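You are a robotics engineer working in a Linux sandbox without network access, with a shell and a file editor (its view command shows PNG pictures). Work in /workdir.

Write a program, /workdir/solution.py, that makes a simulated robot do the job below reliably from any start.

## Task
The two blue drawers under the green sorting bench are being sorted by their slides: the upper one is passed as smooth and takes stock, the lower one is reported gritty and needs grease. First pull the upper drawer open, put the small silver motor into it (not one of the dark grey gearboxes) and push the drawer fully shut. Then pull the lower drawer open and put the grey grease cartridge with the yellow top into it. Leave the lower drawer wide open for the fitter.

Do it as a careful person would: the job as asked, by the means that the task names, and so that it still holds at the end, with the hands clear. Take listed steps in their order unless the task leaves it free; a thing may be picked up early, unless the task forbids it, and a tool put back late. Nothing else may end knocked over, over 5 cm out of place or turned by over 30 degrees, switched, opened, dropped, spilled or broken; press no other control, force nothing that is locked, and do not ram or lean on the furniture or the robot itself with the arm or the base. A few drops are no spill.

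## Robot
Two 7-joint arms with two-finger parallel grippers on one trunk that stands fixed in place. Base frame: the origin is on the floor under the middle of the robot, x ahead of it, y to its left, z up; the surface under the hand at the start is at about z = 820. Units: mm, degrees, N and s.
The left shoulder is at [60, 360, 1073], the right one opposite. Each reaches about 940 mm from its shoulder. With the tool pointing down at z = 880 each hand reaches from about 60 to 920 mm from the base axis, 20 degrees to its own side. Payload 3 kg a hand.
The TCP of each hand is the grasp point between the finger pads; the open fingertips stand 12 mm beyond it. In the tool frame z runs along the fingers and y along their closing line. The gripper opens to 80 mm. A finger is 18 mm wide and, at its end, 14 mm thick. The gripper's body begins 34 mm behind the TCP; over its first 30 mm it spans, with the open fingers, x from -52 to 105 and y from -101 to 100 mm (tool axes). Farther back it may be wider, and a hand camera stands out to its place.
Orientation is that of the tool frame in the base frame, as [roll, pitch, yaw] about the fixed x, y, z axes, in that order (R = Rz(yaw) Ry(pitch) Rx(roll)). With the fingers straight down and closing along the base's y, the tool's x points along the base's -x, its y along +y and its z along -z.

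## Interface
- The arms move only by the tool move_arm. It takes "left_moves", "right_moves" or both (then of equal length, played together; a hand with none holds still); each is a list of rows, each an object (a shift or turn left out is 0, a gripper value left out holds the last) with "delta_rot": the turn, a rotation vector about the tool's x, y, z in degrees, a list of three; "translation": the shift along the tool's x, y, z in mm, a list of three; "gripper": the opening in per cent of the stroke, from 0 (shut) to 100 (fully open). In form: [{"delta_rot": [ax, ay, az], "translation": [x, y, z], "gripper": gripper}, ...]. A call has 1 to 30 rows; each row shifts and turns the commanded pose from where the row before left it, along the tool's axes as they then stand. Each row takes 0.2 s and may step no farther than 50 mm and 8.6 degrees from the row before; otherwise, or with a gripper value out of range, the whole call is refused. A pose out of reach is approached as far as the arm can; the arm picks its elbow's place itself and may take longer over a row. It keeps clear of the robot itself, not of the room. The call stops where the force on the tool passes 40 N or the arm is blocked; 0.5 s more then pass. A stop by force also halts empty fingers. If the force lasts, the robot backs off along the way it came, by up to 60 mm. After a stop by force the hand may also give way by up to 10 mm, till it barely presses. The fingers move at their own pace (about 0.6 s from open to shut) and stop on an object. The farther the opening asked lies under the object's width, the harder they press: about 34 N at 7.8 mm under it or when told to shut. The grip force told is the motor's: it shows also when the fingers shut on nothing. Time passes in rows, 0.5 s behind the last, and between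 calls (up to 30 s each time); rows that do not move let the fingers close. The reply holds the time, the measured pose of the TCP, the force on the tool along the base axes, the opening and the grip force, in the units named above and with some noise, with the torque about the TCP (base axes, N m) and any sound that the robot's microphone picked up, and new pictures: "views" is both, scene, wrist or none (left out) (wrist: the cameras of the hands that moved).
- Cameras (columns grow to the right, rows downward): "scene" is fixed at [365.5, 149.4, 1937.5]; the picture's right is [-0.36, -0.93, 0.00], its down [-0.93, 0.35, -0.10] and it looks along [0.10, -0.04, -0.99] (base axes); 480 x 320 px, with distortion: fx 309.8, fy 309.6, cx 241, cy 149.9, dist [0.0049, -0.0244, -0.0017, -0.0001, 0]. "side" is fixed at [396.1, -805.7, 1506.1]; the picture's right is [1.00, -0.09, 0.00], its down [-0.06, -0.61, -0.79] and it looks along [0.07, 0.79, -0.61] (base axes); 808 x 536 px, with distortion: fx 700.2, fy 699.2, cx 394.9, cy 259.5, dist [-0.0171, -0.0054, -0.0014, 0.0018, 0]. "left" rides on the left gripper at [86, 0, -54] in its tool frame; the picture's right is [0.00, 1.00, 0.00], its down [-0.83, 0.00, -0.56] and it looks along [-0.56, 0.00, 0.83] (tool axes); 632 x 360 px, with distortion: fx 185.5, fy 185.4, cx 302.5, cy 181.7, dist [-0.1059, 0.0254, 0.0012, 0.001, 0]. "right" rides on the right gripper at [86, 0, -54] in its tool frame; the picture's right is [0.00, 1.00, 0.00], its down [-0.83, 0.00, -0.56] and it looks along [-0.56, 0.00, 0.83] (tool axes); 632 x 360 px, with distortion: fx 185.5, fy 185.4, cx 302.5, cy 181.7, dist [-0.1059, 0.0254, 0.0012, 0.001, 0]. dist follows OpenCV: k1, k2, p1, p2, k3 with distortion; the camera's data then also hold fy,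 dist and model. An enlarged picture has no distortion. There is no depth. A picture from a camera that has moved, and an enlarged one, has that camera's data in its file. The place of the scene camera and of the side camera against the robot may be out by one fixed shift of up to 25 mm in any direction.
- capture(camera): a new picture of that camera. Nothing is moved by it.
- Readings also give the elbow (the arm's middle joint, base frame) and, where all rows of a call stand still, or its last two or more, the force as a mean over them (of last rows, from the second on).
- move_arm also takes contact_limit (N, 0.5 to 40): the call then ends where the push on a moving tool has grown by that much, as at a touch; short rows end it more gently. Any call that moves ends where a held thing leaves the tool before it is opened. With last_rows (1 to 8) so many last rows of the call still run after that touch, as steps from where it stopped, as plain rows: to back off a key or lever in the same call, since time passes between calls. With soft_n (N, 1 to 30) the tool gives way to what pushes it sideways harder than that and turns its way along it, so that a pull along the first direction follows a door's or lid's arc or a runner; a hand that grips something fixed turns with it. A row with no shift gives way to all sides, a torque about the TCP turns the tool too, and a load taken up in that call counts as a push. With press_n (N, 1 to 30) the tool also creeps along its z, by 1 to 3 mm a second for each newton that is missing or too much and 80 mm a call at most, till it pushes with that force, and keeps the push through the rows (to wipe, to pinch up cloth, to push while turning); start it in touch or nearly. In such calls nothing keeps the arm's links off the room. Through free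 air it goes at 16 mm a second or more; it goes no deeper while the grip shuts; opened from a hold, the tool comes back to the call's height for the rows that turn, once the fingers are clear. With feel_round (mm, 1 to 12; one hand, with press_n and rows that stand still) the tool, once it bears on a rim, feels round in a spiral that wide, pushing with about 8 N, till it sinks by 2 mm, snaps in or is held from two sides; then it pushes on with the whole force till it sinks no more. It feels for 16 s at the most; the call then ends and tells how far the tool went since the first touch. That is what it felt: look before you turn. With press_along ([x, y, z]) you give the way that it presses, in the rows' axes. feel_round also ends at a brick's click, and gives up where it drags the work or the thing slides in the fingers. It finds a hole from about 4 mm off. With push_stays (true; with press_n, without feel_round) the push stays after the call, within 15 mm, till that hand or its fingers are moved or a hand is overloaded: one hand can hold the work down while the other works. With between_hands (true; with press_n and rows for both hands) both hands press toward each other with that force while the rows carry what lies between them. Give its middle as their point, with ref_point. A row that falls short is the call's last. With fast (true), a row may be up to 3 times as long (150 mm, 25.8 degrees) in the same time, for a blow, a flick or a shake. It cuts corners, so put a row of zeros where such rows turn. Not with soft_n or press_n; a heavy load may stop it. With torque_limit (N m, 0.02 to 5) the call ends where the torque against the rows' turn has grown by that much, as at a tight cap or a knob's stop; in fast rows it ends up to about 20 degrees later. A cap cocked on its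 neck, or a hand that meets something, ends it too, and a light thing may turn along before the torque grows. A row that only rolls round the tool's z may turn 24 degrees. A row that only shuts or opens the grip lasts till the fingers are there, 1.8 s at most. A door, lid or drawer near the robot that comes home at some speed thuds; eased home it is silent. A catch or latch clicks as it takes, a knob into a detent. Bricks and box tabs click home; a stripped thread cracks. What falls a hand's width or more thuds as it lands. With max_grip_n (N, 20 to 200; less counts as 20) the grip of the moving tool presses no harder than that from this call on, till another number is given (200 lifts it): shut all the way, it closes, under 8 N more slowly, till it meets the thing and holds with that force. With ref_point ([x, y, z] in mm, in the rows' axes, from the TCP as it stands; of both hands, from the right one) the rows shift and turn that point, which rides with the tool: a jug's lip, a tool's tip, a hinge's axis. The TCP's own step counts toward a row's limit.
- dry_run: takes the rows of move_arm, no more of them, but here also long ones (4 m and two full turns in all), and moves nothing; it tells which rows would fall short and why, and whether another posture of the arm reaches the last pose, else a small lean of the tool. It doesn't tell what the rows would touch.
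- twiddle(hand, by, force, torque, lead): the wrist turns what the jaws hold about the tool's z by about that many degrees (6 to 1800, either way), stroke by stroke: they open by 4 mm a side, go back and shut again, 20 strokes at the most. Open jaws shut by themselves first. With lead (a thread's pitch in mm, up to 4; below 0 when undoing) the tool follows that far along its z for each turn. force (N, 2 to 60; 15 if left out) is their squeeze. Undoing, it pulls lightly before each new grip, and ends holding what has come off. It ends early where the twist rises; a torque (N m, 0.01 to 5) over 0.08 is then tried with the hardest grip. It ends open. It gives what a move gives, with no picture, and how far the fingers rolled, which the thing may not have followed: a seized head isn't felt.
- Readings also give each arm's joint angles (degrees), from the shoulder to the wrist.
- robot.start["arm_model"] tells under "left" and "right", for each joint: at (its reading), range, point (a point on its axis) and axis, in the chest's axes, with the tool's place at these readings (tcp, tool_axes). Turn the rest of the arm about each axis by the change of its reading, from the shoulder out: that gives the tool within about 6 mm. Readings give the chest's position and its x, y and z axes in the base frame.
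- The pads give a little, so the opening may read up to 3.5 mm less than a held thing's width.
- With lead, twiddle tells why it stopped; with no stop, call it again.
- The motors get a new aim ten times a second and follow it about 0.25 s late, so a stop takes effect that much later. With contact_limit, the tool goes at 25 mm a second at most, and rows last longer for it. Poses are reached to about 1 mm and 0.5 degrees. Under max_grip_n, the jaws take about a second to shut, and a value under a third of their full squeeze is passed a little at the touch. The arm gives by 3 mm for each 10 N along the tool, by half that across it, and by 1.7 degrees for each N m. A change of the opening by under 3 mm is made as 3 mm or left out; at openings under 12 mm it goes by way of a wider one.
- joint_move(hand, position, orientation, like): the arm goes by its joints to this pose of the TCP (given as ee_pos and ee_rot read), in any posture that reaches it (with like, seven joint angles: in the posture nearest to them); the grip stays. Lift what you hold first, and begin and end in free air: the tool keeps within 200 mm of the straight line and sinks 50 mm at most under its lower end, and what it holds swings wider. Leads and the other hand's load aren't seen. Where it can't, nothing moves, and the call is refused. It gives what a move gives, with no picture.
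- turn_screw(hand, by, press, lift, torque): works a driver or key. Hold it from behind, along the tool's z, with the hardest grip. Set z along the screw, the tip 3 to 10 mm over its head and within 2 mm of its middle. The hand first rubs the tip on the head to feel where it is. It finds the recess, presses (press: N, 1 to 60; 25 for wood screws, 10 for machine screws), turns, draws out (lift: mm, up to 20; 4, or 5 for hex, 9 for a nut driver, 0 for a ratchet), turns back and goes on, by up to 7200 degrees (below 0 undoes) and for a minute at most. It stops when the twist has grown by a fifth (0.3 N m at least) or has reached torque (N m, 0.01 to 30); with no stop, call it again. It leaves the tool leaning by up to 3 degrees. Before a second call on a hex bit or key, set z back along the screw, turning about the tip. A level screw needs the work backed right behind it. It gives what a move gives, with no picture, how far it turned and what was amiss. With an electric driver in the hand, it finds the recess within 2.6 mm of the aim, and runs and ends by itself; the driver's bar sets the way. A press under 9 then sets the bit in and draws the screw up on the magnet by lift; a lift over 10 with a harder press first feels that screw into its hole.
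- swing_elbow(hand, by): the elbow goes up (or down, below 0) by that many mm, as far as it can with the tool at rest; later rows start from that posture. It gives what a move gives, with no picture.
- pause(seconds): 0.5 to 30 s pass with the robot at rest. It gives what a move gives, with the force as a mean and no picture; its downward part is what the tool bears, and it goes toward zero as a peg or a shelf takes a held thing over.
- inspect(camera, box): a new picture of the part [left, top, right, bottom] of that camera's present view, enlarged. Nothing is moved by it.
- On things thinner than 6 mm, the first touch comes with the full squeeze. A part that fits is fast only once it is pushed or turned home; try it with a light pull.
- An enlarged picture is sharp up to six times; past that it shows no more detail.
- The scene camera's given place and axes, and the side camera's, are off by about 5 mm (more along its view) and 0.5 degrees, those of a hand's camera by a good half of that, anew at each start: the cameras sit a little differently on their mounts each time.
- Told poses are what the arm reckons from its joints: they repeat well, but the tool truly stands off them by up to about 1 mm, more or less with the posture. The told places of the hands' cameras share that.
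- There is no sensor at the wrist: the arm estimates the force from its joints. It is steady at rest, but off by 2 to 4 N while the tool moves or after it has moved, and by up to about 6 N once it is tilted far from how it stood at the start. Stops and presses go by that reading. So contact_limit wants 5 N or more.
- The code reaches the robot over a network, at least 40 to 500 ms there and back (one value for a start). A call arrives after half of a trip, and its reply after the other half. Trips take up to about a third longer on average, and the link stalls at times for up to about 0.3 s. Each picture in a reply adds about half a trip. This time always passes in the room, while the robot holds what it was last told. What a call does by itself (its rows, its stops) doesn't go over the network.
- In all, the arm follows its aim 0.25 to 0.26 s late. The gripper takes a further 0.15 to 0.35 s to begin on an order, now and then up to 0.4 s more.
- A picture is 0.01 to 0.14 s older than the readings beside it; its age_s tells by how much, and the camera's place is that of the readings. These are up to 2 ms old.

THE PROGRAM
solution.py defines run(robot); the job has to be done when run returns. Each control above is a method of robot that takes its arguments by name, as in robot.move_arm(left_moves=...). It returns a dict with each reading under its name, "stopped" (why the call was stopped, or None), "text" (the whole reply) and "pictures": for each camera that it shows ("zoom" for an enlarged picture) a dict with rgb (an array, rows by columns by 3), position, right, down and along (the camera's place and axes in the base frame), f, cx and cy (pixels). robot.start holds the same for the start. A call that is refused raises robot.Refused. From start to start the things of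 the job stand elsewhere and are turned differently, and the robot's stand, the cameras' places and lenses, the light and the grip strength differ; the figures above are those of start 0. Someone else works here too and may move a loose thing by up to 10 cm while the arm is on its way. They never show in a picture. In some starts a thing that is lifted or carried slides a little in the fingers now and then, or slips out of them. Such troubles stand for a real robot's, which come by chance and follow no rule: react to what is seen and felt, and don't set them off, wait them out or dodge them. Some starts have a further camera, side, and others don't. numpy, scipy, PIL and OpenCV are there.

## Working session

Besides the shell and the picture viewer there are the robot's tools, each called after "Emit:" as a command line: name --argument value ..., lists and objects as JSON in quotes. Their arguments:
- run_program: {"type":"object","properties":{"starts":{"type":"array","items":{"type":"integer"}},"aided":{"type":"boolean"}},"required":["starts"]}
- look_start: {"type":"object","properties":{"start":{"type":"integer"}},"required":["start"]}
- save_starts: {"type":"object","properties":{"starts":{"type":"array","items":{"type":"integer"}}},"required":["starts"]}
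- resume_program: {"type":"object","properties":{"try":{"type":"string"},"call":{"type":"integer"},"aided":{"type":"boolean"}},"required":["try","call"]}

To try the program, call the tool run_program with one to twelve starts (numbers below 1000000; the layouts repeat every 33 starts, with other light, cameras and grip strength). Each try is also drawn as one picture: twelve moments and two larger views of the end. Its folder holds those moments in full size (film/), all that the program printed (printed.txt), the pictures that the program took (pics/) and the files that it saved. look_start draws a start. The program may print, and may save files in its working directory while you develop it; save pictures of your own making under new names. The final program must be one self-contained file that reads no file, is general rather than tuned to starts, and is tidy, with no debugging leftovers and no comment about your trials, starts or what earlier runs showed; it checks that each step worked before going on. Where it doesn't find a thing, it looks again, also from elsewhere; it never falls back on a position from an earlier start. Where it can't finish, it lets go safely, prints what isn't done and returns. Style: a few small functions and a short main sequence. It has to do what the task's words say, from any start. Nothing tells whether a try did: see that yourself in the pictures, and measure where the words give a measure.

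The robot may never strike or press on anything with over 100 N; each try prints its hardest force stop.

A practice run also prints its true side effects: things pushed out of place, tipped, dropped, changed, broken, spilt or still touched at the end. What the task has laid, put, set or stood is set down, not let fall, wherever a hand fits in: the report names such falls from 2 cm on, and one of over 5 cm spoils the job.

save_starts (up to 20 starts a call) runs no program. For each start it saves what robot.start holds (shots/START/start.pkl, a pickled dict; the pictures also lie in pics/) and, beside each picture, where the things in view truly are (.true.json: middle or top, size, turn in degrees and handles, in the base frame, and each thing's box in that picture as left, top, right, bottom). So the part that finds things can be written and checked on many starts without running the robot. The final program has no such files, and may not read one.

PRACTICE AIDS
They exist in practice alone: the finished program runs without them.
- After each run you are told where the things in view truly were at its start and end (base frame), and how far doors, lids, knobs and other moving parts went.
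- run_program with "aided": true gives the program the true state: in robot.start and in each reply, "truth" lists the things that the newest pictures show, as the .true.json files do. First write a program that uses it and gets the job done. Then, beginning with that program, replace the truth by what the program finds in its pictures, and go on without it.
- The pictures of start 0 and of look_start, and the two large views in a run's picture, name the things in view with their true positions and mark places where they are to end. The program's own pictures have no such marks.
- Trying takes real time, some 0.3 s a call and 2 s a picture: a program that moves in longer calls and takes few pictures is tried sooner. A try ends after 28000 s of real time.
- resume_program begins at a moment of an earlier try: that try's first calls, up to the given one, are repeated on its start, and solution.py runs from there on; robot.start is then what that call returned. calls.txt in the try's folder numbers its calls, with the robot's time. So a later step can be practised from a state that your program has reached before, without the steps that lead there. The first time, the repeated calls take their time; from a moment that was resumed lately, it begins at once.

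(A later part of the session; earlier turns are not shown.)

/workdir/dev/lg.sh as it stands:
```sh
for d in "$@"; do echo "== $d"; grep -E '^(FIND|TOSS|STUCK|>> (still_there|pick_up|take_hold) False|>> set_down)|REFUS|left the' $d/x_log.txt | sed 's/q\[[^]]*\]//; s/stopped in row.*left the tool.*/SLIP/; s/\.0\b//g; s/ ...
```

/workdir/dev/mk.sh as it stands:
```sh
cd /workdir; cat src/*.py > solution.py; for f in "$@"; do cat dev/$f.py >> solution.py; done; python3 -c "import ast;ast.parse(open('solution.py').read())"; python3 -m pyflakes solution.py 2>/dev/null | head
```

Emit:
run_program --starts '[3,8,17,20,23,30]' --aided true

```text
start 3: the program ran to its end; ended at 281 s after 135 calls; force stops 0; side effects: motor was dropped, not set down; picture: runs/018_start3/film.png
truly, at the start (base frame, mm): sorting bench upper drawer middle [786.0, 122.0, 680.0], slid to 0.0 (shut 0.0, open 416.0); pinion motor middle [889.0, 79.0, 841.0], turned -57.0 degrees; sorting bench second drawer middle [786.0, 122.0, 547.0], slid to 0.0 (shut 0.0, open 416.0); grease cartridge middle [682.0, 288.0, 865.0], turned 95.0 degrees; parts tray middle [837.0, 96.0, 828.0], turned -45.0 degrees; parts bin middle [460.0, 431.0, 855.0], turned -45.0 degrees; brass pulley middle [445.0, 414.0, 831.0], turned -39.0 degrees; brass pulley middle [476.0, 448.0, 831.0], turned -172.0 degrees; brass pulley middle [508.0, 478.0, 831.0], turned 153.0 degrees
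truly, at the end (base frame, mm): sorting bench upper drawer middle [549.0, -115.0, 680.0], slid to 335.1 (shut 0.0, open 416.0); pinion motor middle [498.0, 92.0, 659.0], turned 46.0 degrees; sorting bench upper drawer floor top [605.0, -60.0, 647.0], turned -45.0 degrees; sorting bench second drawer middle [786.0, 122.0, 547.0], slid to 0.0 (shut 0.0, open 416.0); grease cartridge middle [682.0, 288.0, 865.0], turned 95.0 degrees
truly, parts that move: sorting bench upper drawer slides from 0 (shut) to 416 (open) mm: 0 at the start, 0 to 335.1 on the way, 335.1 at the end; sorting bench second drawer slides from 0 (shut) to 416 (open) mm: 0 at the start, 0 to 0 on the way, 0 at the end
The motor slipped into the drawer and stays where it fell: the hand doesn't fit there.

start 8: the program ran to its end; ended at 129 s after 61 calls; force stops 0; side effects: motor was dropped, not set down; pinion motor was let fall 15 cm into its place; picture: runs/018_start8/film.png
truly, at the start (base frame, mm): sorting bench upper drawer middle [786.0, 192.0, 680.0], slid to 0.0 (shut 0.0, open 416.0); pinion motor middle [784.0, 129.0, 841.0], turned -169.0 degrees; sorting bench second drawer middle [786.0, 192.0, 547.0], slid to 0.0 (shut 0.0, open 416.0); grease cartridge middle [576.0, 194.0, 865.0], turned -86.0 degrees; parts tray middle [858.0, 145.0, 828.0], turned -45.0 degrees; brass pulley middle [473.0, 460.0, 831.0], turned 58.0 degrees; parts bin middle [460.0, 502.0, 855.0], turned -45.0 degrees; brass pulley middle [413.0, 457.0, 831.0], turned 52.0 degrees; brass pulley middle [445.0, 485.0, 831.0], turned -39.0 degrees; brass pulley middle [476.0, 519.0, 831.0], turned -172.0 degrees; brass pulley middle [508.0, 549.0, 831.0], turned 153.0 degrees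; brass pulley middle [414.0, 515.0, 831.0], turned -66.0 degrees; brass pulley middle [446.0, 545.0, 831.0], turned 134.0 degrees
truly, at the end (base frame, mm): sorting bench upper drawer middle [549.0, -45.0, 680.0], slid to 335.2 (shut 0.0, open 416.0); pinion motor middle [529.0, 121.0, 665.0], turned 107.0 degrees; sorting bench upper drawer floor top [604.0, 10.0, 647.0], turned -45.0 degrees; sorting bench second drawer middle [786.0, 192.0, 547.0], slid to 0.0 (shut 0.0, open 416.0); grease cartridge middle [576.0, 194.0, 865.0], turned -86.0 degrees
truly, parts that move: sorting bench upper drawer slides from 0 (shut) to 416 (open) mm: 0 at the start, 0 to 335.2 on the way, 335.2 at the end; sorting bench second drawer slides from 0 (shut) to 416 (open) mm: 0 at the start, 0 to 0 on the way, 0 at the end
The motor slipped into the drawer and stays where it fell: the hand doesn't fit there.

start 17: the program ran to its end; ended at 159 s after 79 calls; force stops 0; side effects: motor was dropped, not set down; pinion motor was let fall 17 cm into its place; picture: runs/018_start17/film.png
truly, at the start (base frame, mm): sorting bench upper drawer middle [687.0, -221.0, 680.0], slid to 0.0 (shut 0.0, open 416.0); pinion motor middle [674.0, -533.0, 841.0], turned -32.0 degrees; sorting bench second drawer middle [687.0, -221.0, 547.0], slid to 0.0 (shut 0.0, open 416.0); grease cartridge middle [646.0, -117.0, 865.0], turned -120.0 degrees; parts tray middle [695.0, -412.0, 828.0], turned -135.0 degrees
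truly, at the end (base frame, mm): sorting bench upper drawer middle [475.0, -8.0, 680.0], slid to 300.5 (shut 0.0, open 416.0); pinion motor middle [432.0, -219.0, 660.0], turned -91.0 degrees; sorting bench upper drawer floor top [530.0, -63.0, 647.0], turned -135.0 degrees; sorting bench second drawer middle [687.0, -221.0, 547.0], slid to 0.0 (shut 0.0, open 416.0); grease cartridge middle [646.0, -117.0, 865.0], turned -120.0 degrees; tote box middle [767.0, -697.0, 1332.0], turned -137.0 degrees
truly, parts that move: sorting bench upper drawer slides from 0 (shut) to 416 (open) mm: 0 at the start, 0 to 300.5 on the way, 300.5 at the end; sorting bench second drawer slides from 0 (shut) to 416 (open) mm: 0 at the start, 0 to 0 on the way, 0 at the end
The motor slipped into the drawer and stays where it fell: the hand doesn't fit there.

start 20: the program ran to its end; ended at 131 s after 60 calls; force stops 0; side effects: motor was dropped, not set down; pinion motor was let fall 17 cm into its place; picture: runs/018_start20/film.png
truly, at the start (base frame, mm): sorting bench upper drawer middle [786.0, 192.0, 680.0], slid to 0.0 (shut 0.0, open 416.0); pinion motor middle [852.0, 123.0, 841.0], turned 47.0 degrees; sorting bench second drawer middle [786.0, 192.0, 547.0], slid to 0.0 (shut 0.0, open 416.0); grease cartridge middle [614.0, 345.0, 865.0], turned 105.0 degrees; brass pulley middle [439.0, 427.0, 831.0], turned 138.0 degrees; brass pulley middle [473.0, 460.0, 831.0], turned 58.0 degrees; brass pulley middle [504.0, 490.0, 831.0], turned -90.0 degrees; parts tray middle [868.0, 136.0, 828.0], turned -45.0 degrees; brass pulley middle [535.0, 519.0, 831.0], turned 97.0 degrees; parts bin middle [460.0, 502.0, 855.0], turned -45.0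 degrees; brass pulley middle [445.0, 485.0, 831.0], turned -39.0 degrees; brass pulley middle [413.0, 457.0, 831.0], turned 52.0 degrees; brass pulley middle [476.0, 519.0, 831.0], turned -172.0 degrees; brass pulley middle [508.0, 549.0, 831.0], turned 153.0 degrees
truly, at the end (base frame, mm): sorting bench upper drawer middle [548.0, -46.0, 680.0], slid to 336.4 (shut 0.0, open 416.0); pinion motor middle [712.0, -106.0, 659.0], turned -177.0 degrees; sorting bench upper drawer floor top [604.0, 10.0, 647.0], turned -45.0 degrees; sorting bench second drawer middle [786.0, 192.0, 547.0], slid to 0.0 (shut 0.0, open 416.0); grease cartridge middle [614.0, 345.0, 865.0], turned 105.0 degrees
truly, parts that move: sorting bench upper drawer slides from 0 (shut) to 416 (open) mm: 0 at the start, 0 to 336.4 on the way, 336.4 at the end; sorting bench second drawer slides from 0 (shut) to 416 (open) mm: 0 at the start, 0 to 0 on the way, 0 at the end
The motor slipped into the drawer and stays where it fell: the hand doesn't fit there.

start 23: the program ran to its end; ended at 186 s after 94 calls; force stops 0; side effects: motor was dropped, not set down; pinion motor was let fall 18 cm into its place; picture: runs/018_start23/film.png
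truly, at the start (base frame, mm): sorting bench upper drawer middle [716.0, 334.0, 680.0], slid to 0.0 (shut 0.0, open 416.0); pinion motor middle [822.0, 152.0, 841.0], turned 54.0 degrees; sorting bench second drawer middle [716.0, 334.0, 547.0], slid to 0.0 (shut 0.0, open 416.0); grease cartridge middle [488.0, 301.0, 865.0], turned 32.0 degrees; brass pulley middle [369.0, 568.0, 831.0], turned 138.0 degrees; brass pulley middle [402.0, 601.0, 831.0], turned 58.0 degrees; brass pulley middle [433.0, 632.0, 831.0], turned -90.0 degrees; parts bin middle [389.0, 643.0, 855.0], turned -45.0 degrees; brass pulley middle [464.0, 661.0, 831.0], turned 97.0 degrees; brass pulley middle [374.0, 626.0, 831.0], turned -39.0 degrees; brass pulley middle [342.0, 599.0, 831.0], turned 52.0 degrees; brass pulley middle [406.0, 660.0, 831.0], turned -172.0 degrees; brass pulley middle [437.0, 690.0, 831.0], turned 153.0 degrees; brass pulley middle [314.0, 624.0, 831.0], turned -112.0 degrees; brass pulley middle [343.0, 656.0, 831.0], turned -66.0 degrees; brass pulley middle [376.0, 686.0, 831.0], turned 134.0 degrees
truly, at the end (base frame, mm): sorting bench upper drawer middle [480.0, 98.0, 680.0], slid to 333.7 (shut 0.0, open 416.0); pinion motor middle [489.0, -91.0, 659.0], turned 111.0 degrees; sorting bench upper drawer floor top [535.0, 153.0, 647.0], turned -45.0 degrees; sorting bench second drawer middle [716.0, 334.0, 547.0], slid to 0.0 (shut 0.0, open 416.0); grease cartridge middle [488.0, 301.0, 865.0], turned 32.0 degrees
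truly, parts that move: sorting bench upper drawer slides from 0 (shut) to 416 (open) mm: 0 at the start, 0 to 333.7 on the way, 333.7 at the end; sorting bench second drawer slides from 0 (shut) to 416 (open) mm: 0 at the start, 0 to 0 on the way, 0 at the end
The motor slipped into the drawer and stays where it fell: the hand doesn't fit there.

start 30: the program ran to its end; ended at 347 s after 154 calls; force stops 0; side effects: motor was dropped, not set down; picture: runs/018_start30/film.png
truly, at the start (base frame, mm): sorting bench upper drawer middle [786.0, 121.0, 680.0], slid to 0.0 (shut 0.0, open 416.0); pinion motor middle [801.0, 174.0, 841.0], turned -137.0 degrees; sorting bench second drawer middle [786.0, 121.0, 547.0], slid to 0.0 (shut 0.0, open 416.0); grease cartridge middle [600.0, 40.0, 865.0], turned -32.0 degrees; brass pulley middle [439.0, 356.0, 831.0], turned 138.0 degrees; brass pulley middle [473.0, 389.0, 831.0], turned 58.0 degrees; brass pulley middle [413.0, 387.0, 831.0], turned 52.0 degrees; brass pulley middle [504.0, 419.0, 831.0], turned -90.0 degrees; brass pulley middle [445.0, 414.0, 831.0], turned -39.0 degrees; parts bin middle [460.0, 431.0, 855.0], turned -45.0 degrees; parts tray middle [816.0, 117.0, 828.0], turned -45.0 degrees; brass pulley middle [535.0, 449.0, 831.0], turned 97.0 degrees; brass pulley middle [384.0, 412.0, 831.0], turned -112.0 degrees; brass pulley middle [476.0, 448.0, 831.0], turned -172.0 degrees; brass pulley middle [414.0, 444.0, 831.0], turned -66.0 degrees; brass pulley middle [508.0, 478.0, 831.0], turned 153.0 degrees
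truly, at the end (base frame, mm): sorting bench upper drawer middle [550.0, -115.0, 680.0], slid to 334.5 (shut 0.0, open 416.0); pinion motor middle [373.0, -116.0, 659.0], turned 164.0 degrees; sorting bench upper drawer floor top [605.0, -60.0, 647.0], turned -45.0 degrees; sorting bench second drawer middle [786.0, 121.0, 547.0], slid to 0.0 (shut 0.0, open 416.0); grease cartridge middle [600.0, 40.0, 865.0], turned -32.0 degrees; tote box middle [605.0, 859.0, 1332.0], turned -48.0 degrees
truly, parts that move: sorting bench upper drawer slides from 0 (shut) to 416 (open) mm: 0 at the start, 0 to 334.5 on the way, 334.5 at the end; sorting bench second drawer slides from 0 (shut) to 416 (open) mm: 0 at the start, 0 to 0 on the way, 0 at the end
The motor slipped into the drawer and stays where it fell: the hand doesn't fit there.
```

```bash
cd /workdir && sh dev/lg.sh runs/018_start* | grep -v 'grease\|,820\] ->' | sed 's/FIND //; s/_motor//' | cut -c1-105
```

```text
== runs/018_start17
TOSS [-50. -48. 843.]
008_230 [-40,0,648] -> None true ([48.2,-176.3,660],90,-46,116.1) 0.1s
009_230 [-40,-140,648] -> None true ([48.2,-176.3,660],90,-46,118.4) 0.0s
010_230 [-150,0,648] -> ([42.4,-180.1,651],648,225) true ([48.2,-176.3,660],90,-46,122) 0.2s
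011_50 [42,-180,648] -> ([41.7,-179.9,651],648,228) true ([48.2,-176.3,660],90,-46,125.6) 0.2s
== runs/018_start20
TOSS [-103.  -10.  861.]
005_230 [-40,0,648] -> ([-27.9,-156.9,651],648,48) true ([-30.8,-156.5,659],90,-222,96.8) 0.3s
006_50 [-28,-157,648] -> ([-27.7,-155.6,651],648,51) true ([-30.8,-156.5,659],90,-222,100.5) 0.2s
== runs/018_start23
TOSS [-93. -34. 879.]
005_230 [-40,0,648] -> ([-211.9,34.1,651],648,348) true ([-216.5,35.2,659],90,77,86.2) 0.2s
006_50 [-212,34,648] -> ([-212.8,33.5,651],648,348) true ([-216.5,35.2,659],90,77,88.7) 0.2s
TOSS [-112.  -32.  876.]
007_230 [-167,0,648] -> ([-210.4,-42.4,651],648,63) true ([-214.6,-47.6,659],90,-207,113.5) 0.2s
008_50 [-210,-42,648] -> ([-210.8,-43.9,651],648,63) true ([-214.6,-47.6,659],90,-207,116.1) 0.2s
TOSS [-71.  17. 869.]
009_230 [-40,0,648] -> ([-230.7,-135.1,651],648,153) true ([-226.8,-140.2,659],90,66,149.3) 0.2s
010_50 [-231,-135,648] -> ([-230.8,-136.4,651],648,153) true ([-226.8,-140.2,659],90,66,154.2) 0.2s
== runs/018_start3
    81.2 move_ l b[205.2,-76.1,877.7] F[2,1,0] w0 g32.4  SLIP
   102.6 move_ l b[192.7,-84.9,878.5] F[2,0,1] w0 g32  SLIP
TOSS [-123.   30.  868.]
009_230 [-167,0,648] -> ([-75.2,52.2,651],648,90) true ([-72.6,49.3,659],90,-182,151.4) 0.2s
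010_50 [-75,52,648] -> ([-74.1,52.8,651],648,90) true ([-72.6,49.3,659],90,-182,155.2) 0.2s
TOSS [-107.   42.  861.]
011_230 [-167,0,648] -> ([-218.1,-0.1,651],648,84) true ([-215.1,-2.6,659],90,-3,188.8) 0.2s
012_50 [-218,-0,648] -> ([-218.8,0.3,651],648,87) true ([-215.1,-2.6,659],90,-3,191.7) 0.2s
TOSS [-78.  34. 840.]
013_230 [-40,0,648] -> ([5.1,182.4,651],648,270) true ([8.5,188.4,659],90,1,242.6) 0.2s
014_50 [5,182,648] -> ([4.8,183.4,651],648,270) true ([8.5,188.4,659],90,1,245.8) 0.2s
== runs/018_start30
TOSS [-72.   6. 830.]
005_230 [-40,0,648] -> ([-110.2,166.5,651],648,261) true ([-111.8,172,659],90,-187,105.2) 0.3s
006_50 [-110,166,648] -> ([-110.7,167.3,651],648,261) true ([-111.8,172,659],90,-187,109.7) 0.2s
TOSS [-117.  -34.  847.]
007_230 [-167,0,648] -> ([-125.8,-100.8,651],648,0) true ([-129.8,-98.9,659],90,92,167.1) 0.2s
008_50 [-126,-101,648] -> ([-124.6,-101.2,651],648,0) true ([-129.8,-98.9,659],90,92,170.9) 0.2s
TOSS [-130.  -11.  807.]
009_230 [-167,0,648] -> ([-109.4,-132.9,651],648,309) true ([-111.3,-128.5,659],90,38,212) 0.2s
010_50 [-109,-133,648] -> ([-109.2,-132.5,651],648,309) true ([-111.3,-128.5,659],90,38,215.9) 0.2s
TOSS [-118.  -50.  857.]
011_230 [-167,0,648] -> ([-220.4,-114.6,651],648,177) true ([-216,-116.2,659],90,-92,258.1) 0.2s
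012_50 [-220,-115,648] -> ([-220.2,-115.6,651],648,180) true ([-216,-116.2,659],90,-92,261.4) 0.2s
TOSS [-128.  -38.  838.]
013_230 [-167,0,648] -> ([-230,119.2,651],648,210) true ([-227.6,124.9,659],90,119,309.1) 0.3s
014_50 [-230,119,648] -> ([-230.3,121.5,651],648,207) true ([-227.6,124.9,659],90,119,312.9) 0.2s
== runs/018_start8
TOSS [-128.  -29.  828.]
005_230 [-168,0,648] -> ([-9,126.6,651],648,216) true ([2.2,136.6,665],0,62,89.6) 0.2s
006_50 [-9,127,648] -> ([0.3,134,656],648,None) true ([2.2,136.6,665],0,62,95.5) 0.0s
```

```bash
cd /workdir && sed -n 1,3p runs/012_start45/calls.txt | cut -c1-250; awk 'NR>=28 && NR<=50' runs/012_start45/calls.txt | cut -c1-150; for r in 006_start9 006_start22; do echo == $r; grep -A12 'left the tool' runs/$r/x_log.txt | sed 's/q\[[^]]*\]//' | cut -c1-130 | head -12; done
```

```text
1 2.1 s joint_move
2 3.9 s joint_move
3 5.6 s joint_move
28 53.1 s joint_move
29 54.8 s joint_move
30 56.4 s joint_move
31 58.0 s joint_move
32 59.9 s joint_move
33 61.9 s joint_move
34 62.0 s capture
35 62.3 s inspect
36 64.4 s joint_move
37 67.0 s joint_move
38 68.9 s joint_move
39 71.5 s joint_move
40 73.3 s joint_move
41 73.5 s capture
42 73.7 s inspect
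43 77.0 s joint_move
44 78.4 s move_arm
45 79.3 s move_arm
46 79.5 s capture
47 79.7 s inspect
48 82.0 s move_arm
49 84.1 s move_arm
50 85.8 s move_arm
== 006_start9
   193.9 move_ l b[-177.9, -0.4, 852.1] F[1, 0, -3] w0.0 g20.8  heard: thud stopped in row 5 (left hand): the held thing left the 
STOP stopped in row 5 (left hand): the held thing left the tool; the commanded pose is now the measured one 0.0
   195.7 move_ l b[-178.2, -0.6, 852.0] F[0, 1, -2] w60.3 g0.1 
   196.8 move_ l b[-178.3, 0.1, 912.5] F[0, 1, -3] w60.3 g0.1 
   198.9 joint l b[-207.7, -58.1, 810.7] F[-1, 0, -1] w60.3 g0.1  dq 1.0
lying {'name': 'grease cartridge', 'centre': [603.0, 79.0, 559.0], 'size': [36.0, 35.0, 90.0], 'yaw': 99.0, 'tilt': 0, 'foot_top_z
   201.5 joint l b[-13.0, 82.7, 1106.5] F[-2, 1, 0] w60.3 g0.1  dq 0.4
   203.3 joint l b[-4.9, 330.4, 1326.9] F[-1, 3, -1] w60.3 g0.0  dq 0.7
== 006_start22
   197.0 move_ l b[-20.2, 43.3, 937.2] F[0, 0, 0] w0.0 g23.6  heard: thud stopped in row 4 (left hand): the held thing left the to
STOP stopped in row 4 (left hand): the held thing left the tool; the commanded pose is now the measured one 0.0
   198.8 move_ l b[-20.0, 43.2, 937.3] F[0, 1, 0] w59.6 g0.1 
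   199.9 move_ l b[-20.5, 43.3, 997.4] F[2, 0, -1] w59.6 g0.0 
   201.9 joint l b[-57.7, -7.8, 892.6] F[-1, 0, 0] w59.6 g0.1  dq 0.6
   203.4 joint l b[-115.6, -55.9, 784.1] F[-1, 0, 2] w59.6 g0.0  dq 0.4
lying {'name': 'grease cartridge', 'centre': [607.0, 108.0, 532.0], 'size': [36.0, 35.0, 90.0], 'yaw': -180.0, 'tilt': 90, 'foot_t
   204.7 joint l b[-73.0, -27.4, 837.8] F[-2, 0, -1] w59.6 g0.1  dq 0.7
   206.2 joint l b[111.4, 104.7, 1083.6] F[-2, 1, 1] w59.6 g0.1  dq 0.3
   208.5 joint l b[95.9, 278.6, 1327.4] F[-1, 1, 0] w59.6 g0.1  dq 0.4
```

```bash
cd /workdir && sh dev/mk.sh harness x6
```

```text
(no output)
```

Emit:
run_program --starts '[1,27,12,17]' --aided true

```text
start 1: the program ran to its end; ended at 429 s after 242 calls; force stops 0; side effects: grease cartridge was let fall 4 cm into its place; picture: runs/019_start1/film.png
truly, at the start (base frame, mm): sorting bench upper drawer middle [786.0, 263.0, 680.0], slid to 0.0 (shut 0.0, open 416.0); pinion motor middle [866.0, 31.0, 841.0], turned -149.0 degrees; sorting bench second drawer middle [786.0, 263.0, 547.0], slid to 0.0 (shut 0.0, open 416.0); grease cartridge middle [697.0, 425.0, 865.0], turned -3.0 degrees; brass pulley middle [439.0, 498.0, 831.0], turned 138.0 degrees; brass pulley middle [473.0, 530.0, 831.0], turned 58.0 degrees; brass pulley middle [504.0, 561.0, 831.0], turned -90.0 degrees; parts bin middle [460.0, 573.0, 855.0], turned -45.0 degrees; brass pulley middle [413.0, 528.0, 831.0], turned 52.0 degrees; brass pulley middle [445.0, 555.0, 831.0], turned -39.0 degrees; brass pulley middle [535.0, 590.0, 831.0], turned 97.0 degrees; brass pulley middle [476.0, 589.0, 831.0], turned -172.0 degrees; brass pulley middle [508.0, 619.0, 831.0], turned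 153.0 degrees; brass pulley middle [384.0, 554.0, 831.0], turned -112.0 degrees; brass pulley middle [414.0, 585.0, 831.0], turned -66.0 degrees; brass pulley middle [446.0, 615.0, 831.0], turned 134.0 degrees
truly, at the end (base frame, mm): sorting bench upper drawer middle [786.0, 263.0, 680.0], slid to 0.0 (shut 0.0, open 416.0); pinion motor middle [866.0, 31.0, 841.0], turned -149.0 degrees; sorting bench second drawer middle [500.0, -23.0, 547.0], slid to 404.2 (shut 0.0, open 416.0); grease cartridge middle [637.0, 109.0, 532.0], turned -136.0 degrees; sorting bench second drawer floor top [556.0, 32.0, 514.0], turned -45.0 degrees
truly, parts that move: sorting bench upper drawer slides from 0 (shut) to 416 (open) mm: 0 at the start, 0 to 0 on the way, 0 at the end; sorting bench second drawer slides from 0 (shut) to 416 (open) mm: 0 at the start, 0 to 404.2 on the way, 404.2 at the end
The grease cartridge slipped into the drawer and stays where it fell: the hand doesn't fit there.

start 27: the program ran to its end; ended at 366 s after 223 calls; force stops 0; side effects: grease cartridge was let fall 4 cm into its place; picture: runs/019_start27/film.png
truly, at the start (base frame, mm): sorting bench upper drawer middle [751.0, 227.0, 680.0], slid to 0.0 (shut 0.0, open 416.0); pinion motor middle [712.0, 143.0, 841.0], turned -91.0 degrees; sorting bench second drawer middle [751.0, 227.0, 547.0], slid to 0.0 (shut 0.0, open 416.0); grease cartridge middle [565.0, 305.0, 865.0], turned -38.0 degrees; brass pulley middle [377.0, 493.0, 831.0], turned 52.0 degrees; brass pulley middle [409.0, 520.0, 831.0], turned -39.0 degrees; parts bin middle [424.0, 537.0, 855.0], turned -45.0 degrees; brass pulley middle [349.0, 518.0, 831.0], turned -112.0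 degrees; parts tray middle [795.0, 88.0, 828.0], turned -45.0 degrees; brass pulley middle [441.0, 554.0, 831.0], turned -172.0 degrees; brass pulley middle [378.0, 550.0, 831.0], turned -66.0 degrees; brass pulley middle [473.0, 584.0, 831.0], turned 153.0 degrees; brass pulley middle [411.0, 580.0, 831.0], turned 134.0 degrees
truly, at the end (base frame, mm): sorting bench upper drawer middle [751.0, 227.0, 680.0], slid to 0.0 (shut 0.0, open 416.0); pinion motor middle [712.0, 143.0, 841.0], turned -91.0 degrees; sorting bench second drawer middle [467.0, -56.0, 547.0], slid to 401.6 (shut 0.0, open 416.0); grease cartridge middle [388.0, -174.0, 532.0], turned 29.0 degrees; sorting bench second drawer floor top [522.0, -1.0, 514.0], turned -45.0 degrees
truly, parts that move: sorting bench upper drawer slides from 0 (shut) to 416 (open) mm: 0 at the start, 0 to 0 on the way, 0 at the end; sorting bench second drawer slides from 0 (shut) to 416 (open) mm: 0 at the start, 0 to 401.6 on the way, 401.6 at the end
STUCK the grease cartridge is nowhere to be seen

start 12: the program crashed; ended at 159 s after 79 calls; force stops 0; side effects: grease spare was dropped, not set down; grease cartridge was let fall 8 cm into its place; picture: runs/019_start12/film.png
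truly, at the start (base frame, mm): sorting bench upper drawer middle [786.0, 263.0, 680.0], slid to 0.0 (shut 0.0, open 416.0); pinion motor middle [894.0, 143.0, 841.0], turned -37.0 degrees; sorting bench second drawer middle [786.0, 263.0, 547.0], slid to 0.0 (shut 0.0, open 416.0); grease cartridge middle [733.0, 374.0, 865.0], turned 65.0 degrees; brass pulley middle [473.0, 530.0, 831.0], turned 58.0 degrees; brass pulley middle [445.0, 555.0, 831.0], turned -39.0 degrees; parts bin middle [460.0, 573.0, 855.0], turned -45.0 degrees; brass pulley middle [504.0, 561.0, 831.0], turned -90.0 degrees; brass pulley middle [414.0, 585.0, 831.0], turned -66.0 degrees; brass pulley middle [476.0, 589.0, 831.0], turned -172.0 degrees; brass pulley middle [535.0, 590.0, 831.0], turned 97.0 degrees
truly, at the end (base frame, mm): sorting bench upper drawer middle [786.0, 263.0, 680.0], slid to 0.0 (shut 0.0, open 416.0); pinion motor middle [894.0, 143.0, 841.0], turned -37.0 degrees; sorting bench second drawer middle [501.0, -22.0, 547.0], slid to 403.2 (shut 0.0, open 416.0); grease cartridge middle [539.0, 26.0, 532.0], turned -70.0 degrees; sorting bench second drawer floor top [556.0, 33.0, 514.0], turned -45.0 degrees
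truly, parts that move: sorting bench upper drawer slides from 0 (shut) to 416 (open) mm: 0 at the start, 0 to 0 on the way, 0 at the end; sorting bench second drawer slides from 0 (shut) to 416 (open) mm: 0 at the start, 0 to 403.2 on the way, 403.2 at the end
solution.py:1096: RuntimeWarning: invalid value encountered in arccos
  _log('TOSS plan skew',sk,'tilt',round(np.degrees(np.arccos(-c.grasp[1][2,2]))),f'{_time.time()-t:.0f}s')
Traceback (most recent call last):
  File "solution.py", line 1122, in run
    stow(rig,CARTRIDGE,LOWER)
    ~~~~^^^^^^^^^^^^^^^^^^^^^
  File "solution.py", line 987, in stow
    carry = None if inside and rests else reach_for(rig, kind, thing, drawer)
                                          ~~~~~~~~~^^^^^^^^^^^^^^^^^^^^^^^^^^
  File "solution.py", line 1096, in reach
    _log('TOSS plan skew',sk,'tilt',round(np.degrees(np.arccos(-c.grasp[1][2,2]))),f'{_time.time()-t:.0f}s')
                                    ~~~~~^^^^^^^^^^^^^^^^^^^^^^^^^^^^^^^^^^^^^^^^^
ValueError: cannot convert float NaN to integer

start 17: the program crashed; ended at 195 s after 118 calls; force stops 0; side effects: grease spare was dropped, not set down; grease cartridge was let fall 11 cm into its place; picture: runs/019_start17/film.png
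truly, at the start (base frame, mm): sorting bench upper drawer middle [687.0, -221.0, 680.0], slid to 0.0 (shut 0.0, open 416.0); pinion motor middle [674.0, -533.0, 841.0], turned -32.0 degrees; sorting bench second drawer middle [687.0, -221.0, 547.0], slid to 0.0 (shut 0.0, open 416.0); grease cartridge middle [646.0, -117.0, 865.0], turned -120.0 degrees; parts tray middle [695.0, -412.0, 828.0], turned -135.0 degrees
truly, at the end (base frame, mm): sorting bench upper drawer middle [687.0, -221.0, 680.0], slid to 0.0 (shut 0.0, open 416.0); pinion motor middle [674.0, -533.0, 841.0], turned -32.0 degrees; sorting bench second drawer middle [400.0, 66.0, 547.0], slid to 405.5 (shut 0.0, open 416.0); grease cartridge middle [446.0, 109.0, 532.0], turned -83.0 degrees; sorting bench second drawer floor top [456.0, 11.0, 514.0], turned -135.0 degrees; tote box middle [767.0, -697.0, 1332.0], turned -137.0 degrees
truly, parts that move: sorting bench upper drawer slides from 0 (shut) to 416 (open) mm: 0 at the start, 0 to 0 on the way, 0 at the end; sorting bench second drawer slides from 0 (shut) to 416 (open) mm: 0 at the start, 0 to 405.5 on the way, 405.5 at the end
solution.py:1096: RuntimeWarning: invalid value encountered in arccos
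  _log('TOSS plan skew',sk,'tilt',round(np.degrees(np.arccos(-c.grasp[1][2,2]))),f'{_time.time()-t:.0f}s')
Traceback (most recent call last):
  File "solution.py", line 1122, in run
    stow(rig,CARTRIDGE,LOWER)
    ~~~~^^^^^^^^^^^^^^^^^^^^^
  File "solution.py", line 987, in stow
    carry = None if inside and rests else reach_for(rig, kind, thing, drawer)
                                          ~~~~~~~~~^^^^^^^^^^^^^^^^^^^^^^^^^^
  File "solution.py", line 1096, in reach
    _log('TOSS plan skew',sk,'tilt',round(np.degrees(np.arccos(-c.grasp[1][2,2]))),f'{_time.time()-t:.0f}s')
                                    ~~~~~^^^^^^^^^^^^^^^^^^^^^^^^^^^^^^^^^^^^^^^^^
ValueError: cannot convert float NaN to integer
```

```bash
cd /workdir && sh dev/lg.sh runs/019_start* | grep '^==\|None true\|plan\|False$\|STUCK\|_50 ' | grep -v ',820\] ->' | sed 's/FIND //; s/_grease//; s/ \[[^]]*\] -> / /; s/,519.5\],514.5//; s/,532\],90//' | cut -c1-70 | paste - - | cut -c1-130
```

```text
== runs/019_start1	TOSS plan skew None tilt 0 28s
009_50 ([-160.3,24.7,566.5],514.5,None) true ([-161.5,24.4,559],0,-110	TOSS plan skew None tilt 0 37s
011_50 ([-159.5,23.2,566.5],514.5,None) true ([-160.7,22.3,559],0,-121	TOSS plan skew None tilt 0 34s
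013_50 ([-157.3,26.1,566.5],514.5,None) true ([-158.6,25.9,559],0,-139	TOSS plan skew None tilt 0 40s
015_50 ([-159.6,24.7,566.5],514.5,None) true ([-160,24.4,559],0,-151,3	TOSS plan skew None tilt 0 38s
017_50 ([-120,-15.9,124) true ([-118.9,-15.1,-144,353.1) 0.5s	TOSS plan skew 0 tilt 0 40s
018_230 None true ([16.1,0.1,-181,400.4) 1.0s	020_50 ([16.1,-3.7,88) true ([16.1,0.1,-181,416.5) 0.5s
TOSS no plan	== runs/019_start12
TOSS plan skew None tilt 0 32s	009_50 ([-111.1,5.8,156) true ([-109.7,7.5,-115,148.9) 0.5s
== runs/019_start17	TOSS plan skew None tilt 0 46s
011_50 ([-201.8,20.6,566.5],514.5,None) true ([-202.2,20.1,559],0,-87,	TOSS plan skew None tilt 0 42s
013_50 ([-173.4,68.4,52) true ([-174,65.4,-38,179.7) 0.5s	== runs/019_start27
TOSS plan skew None tilt 0 39s	008_50 ([-184.2,-23,64) true ([-182.2,-22.8,-206,112.9) 0.5s
TOSS plan skew 0 tilt 0 42s	010_50 ([-75.2,-50.9,100) true ([-74,-51.5,9,152.5) 0.5s
TOSS plan skew 0 tilt 37 42s	012_50 ([-175.9,-57.9,88) true ([-174.4,-58.8,0,198.1) 0.5s
TOSS plan skew 0 tilt 0 32s	014_50 None true ([-306.7,-28.7,-16,240.3) 0.5s
015_230 None true ([-306.7,-28.7,-16,248.6) 1.0s	016_230 None true ([-306.7,-28.7,-16,252.5) 1.0s
018_50 None true ([-306.7,-28.7,-16,266.5) 0.5s	019_230 None true ([-306.7,-28.7,-16,274.9) 0.9s
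020_230 None true ([-306.7,-28.7,-16,280.7) 1.0s	021_230 None true ([-306.7,-28.7,-16,286.5) 1.0s
023_50 None true ([-306.7,-28.7,-16,294.5) 0.5s	024_230 None true ([-306.7,-28.7,-16,308.2) 1.0s
STUCK the grease cartridge is nowhere to be seen	
```

```bash
cd /workdir && sh dev/mk.sh && wc -l solution.py && awk 'length>120' solution.py | head; grep -n -i "harness\|debug\|truth\|open(" solution.py | head; ls runs | tail -5
```

```text
1029 solution.py
018_start8
019_start1
019_start12
019_start17
019_start27
```

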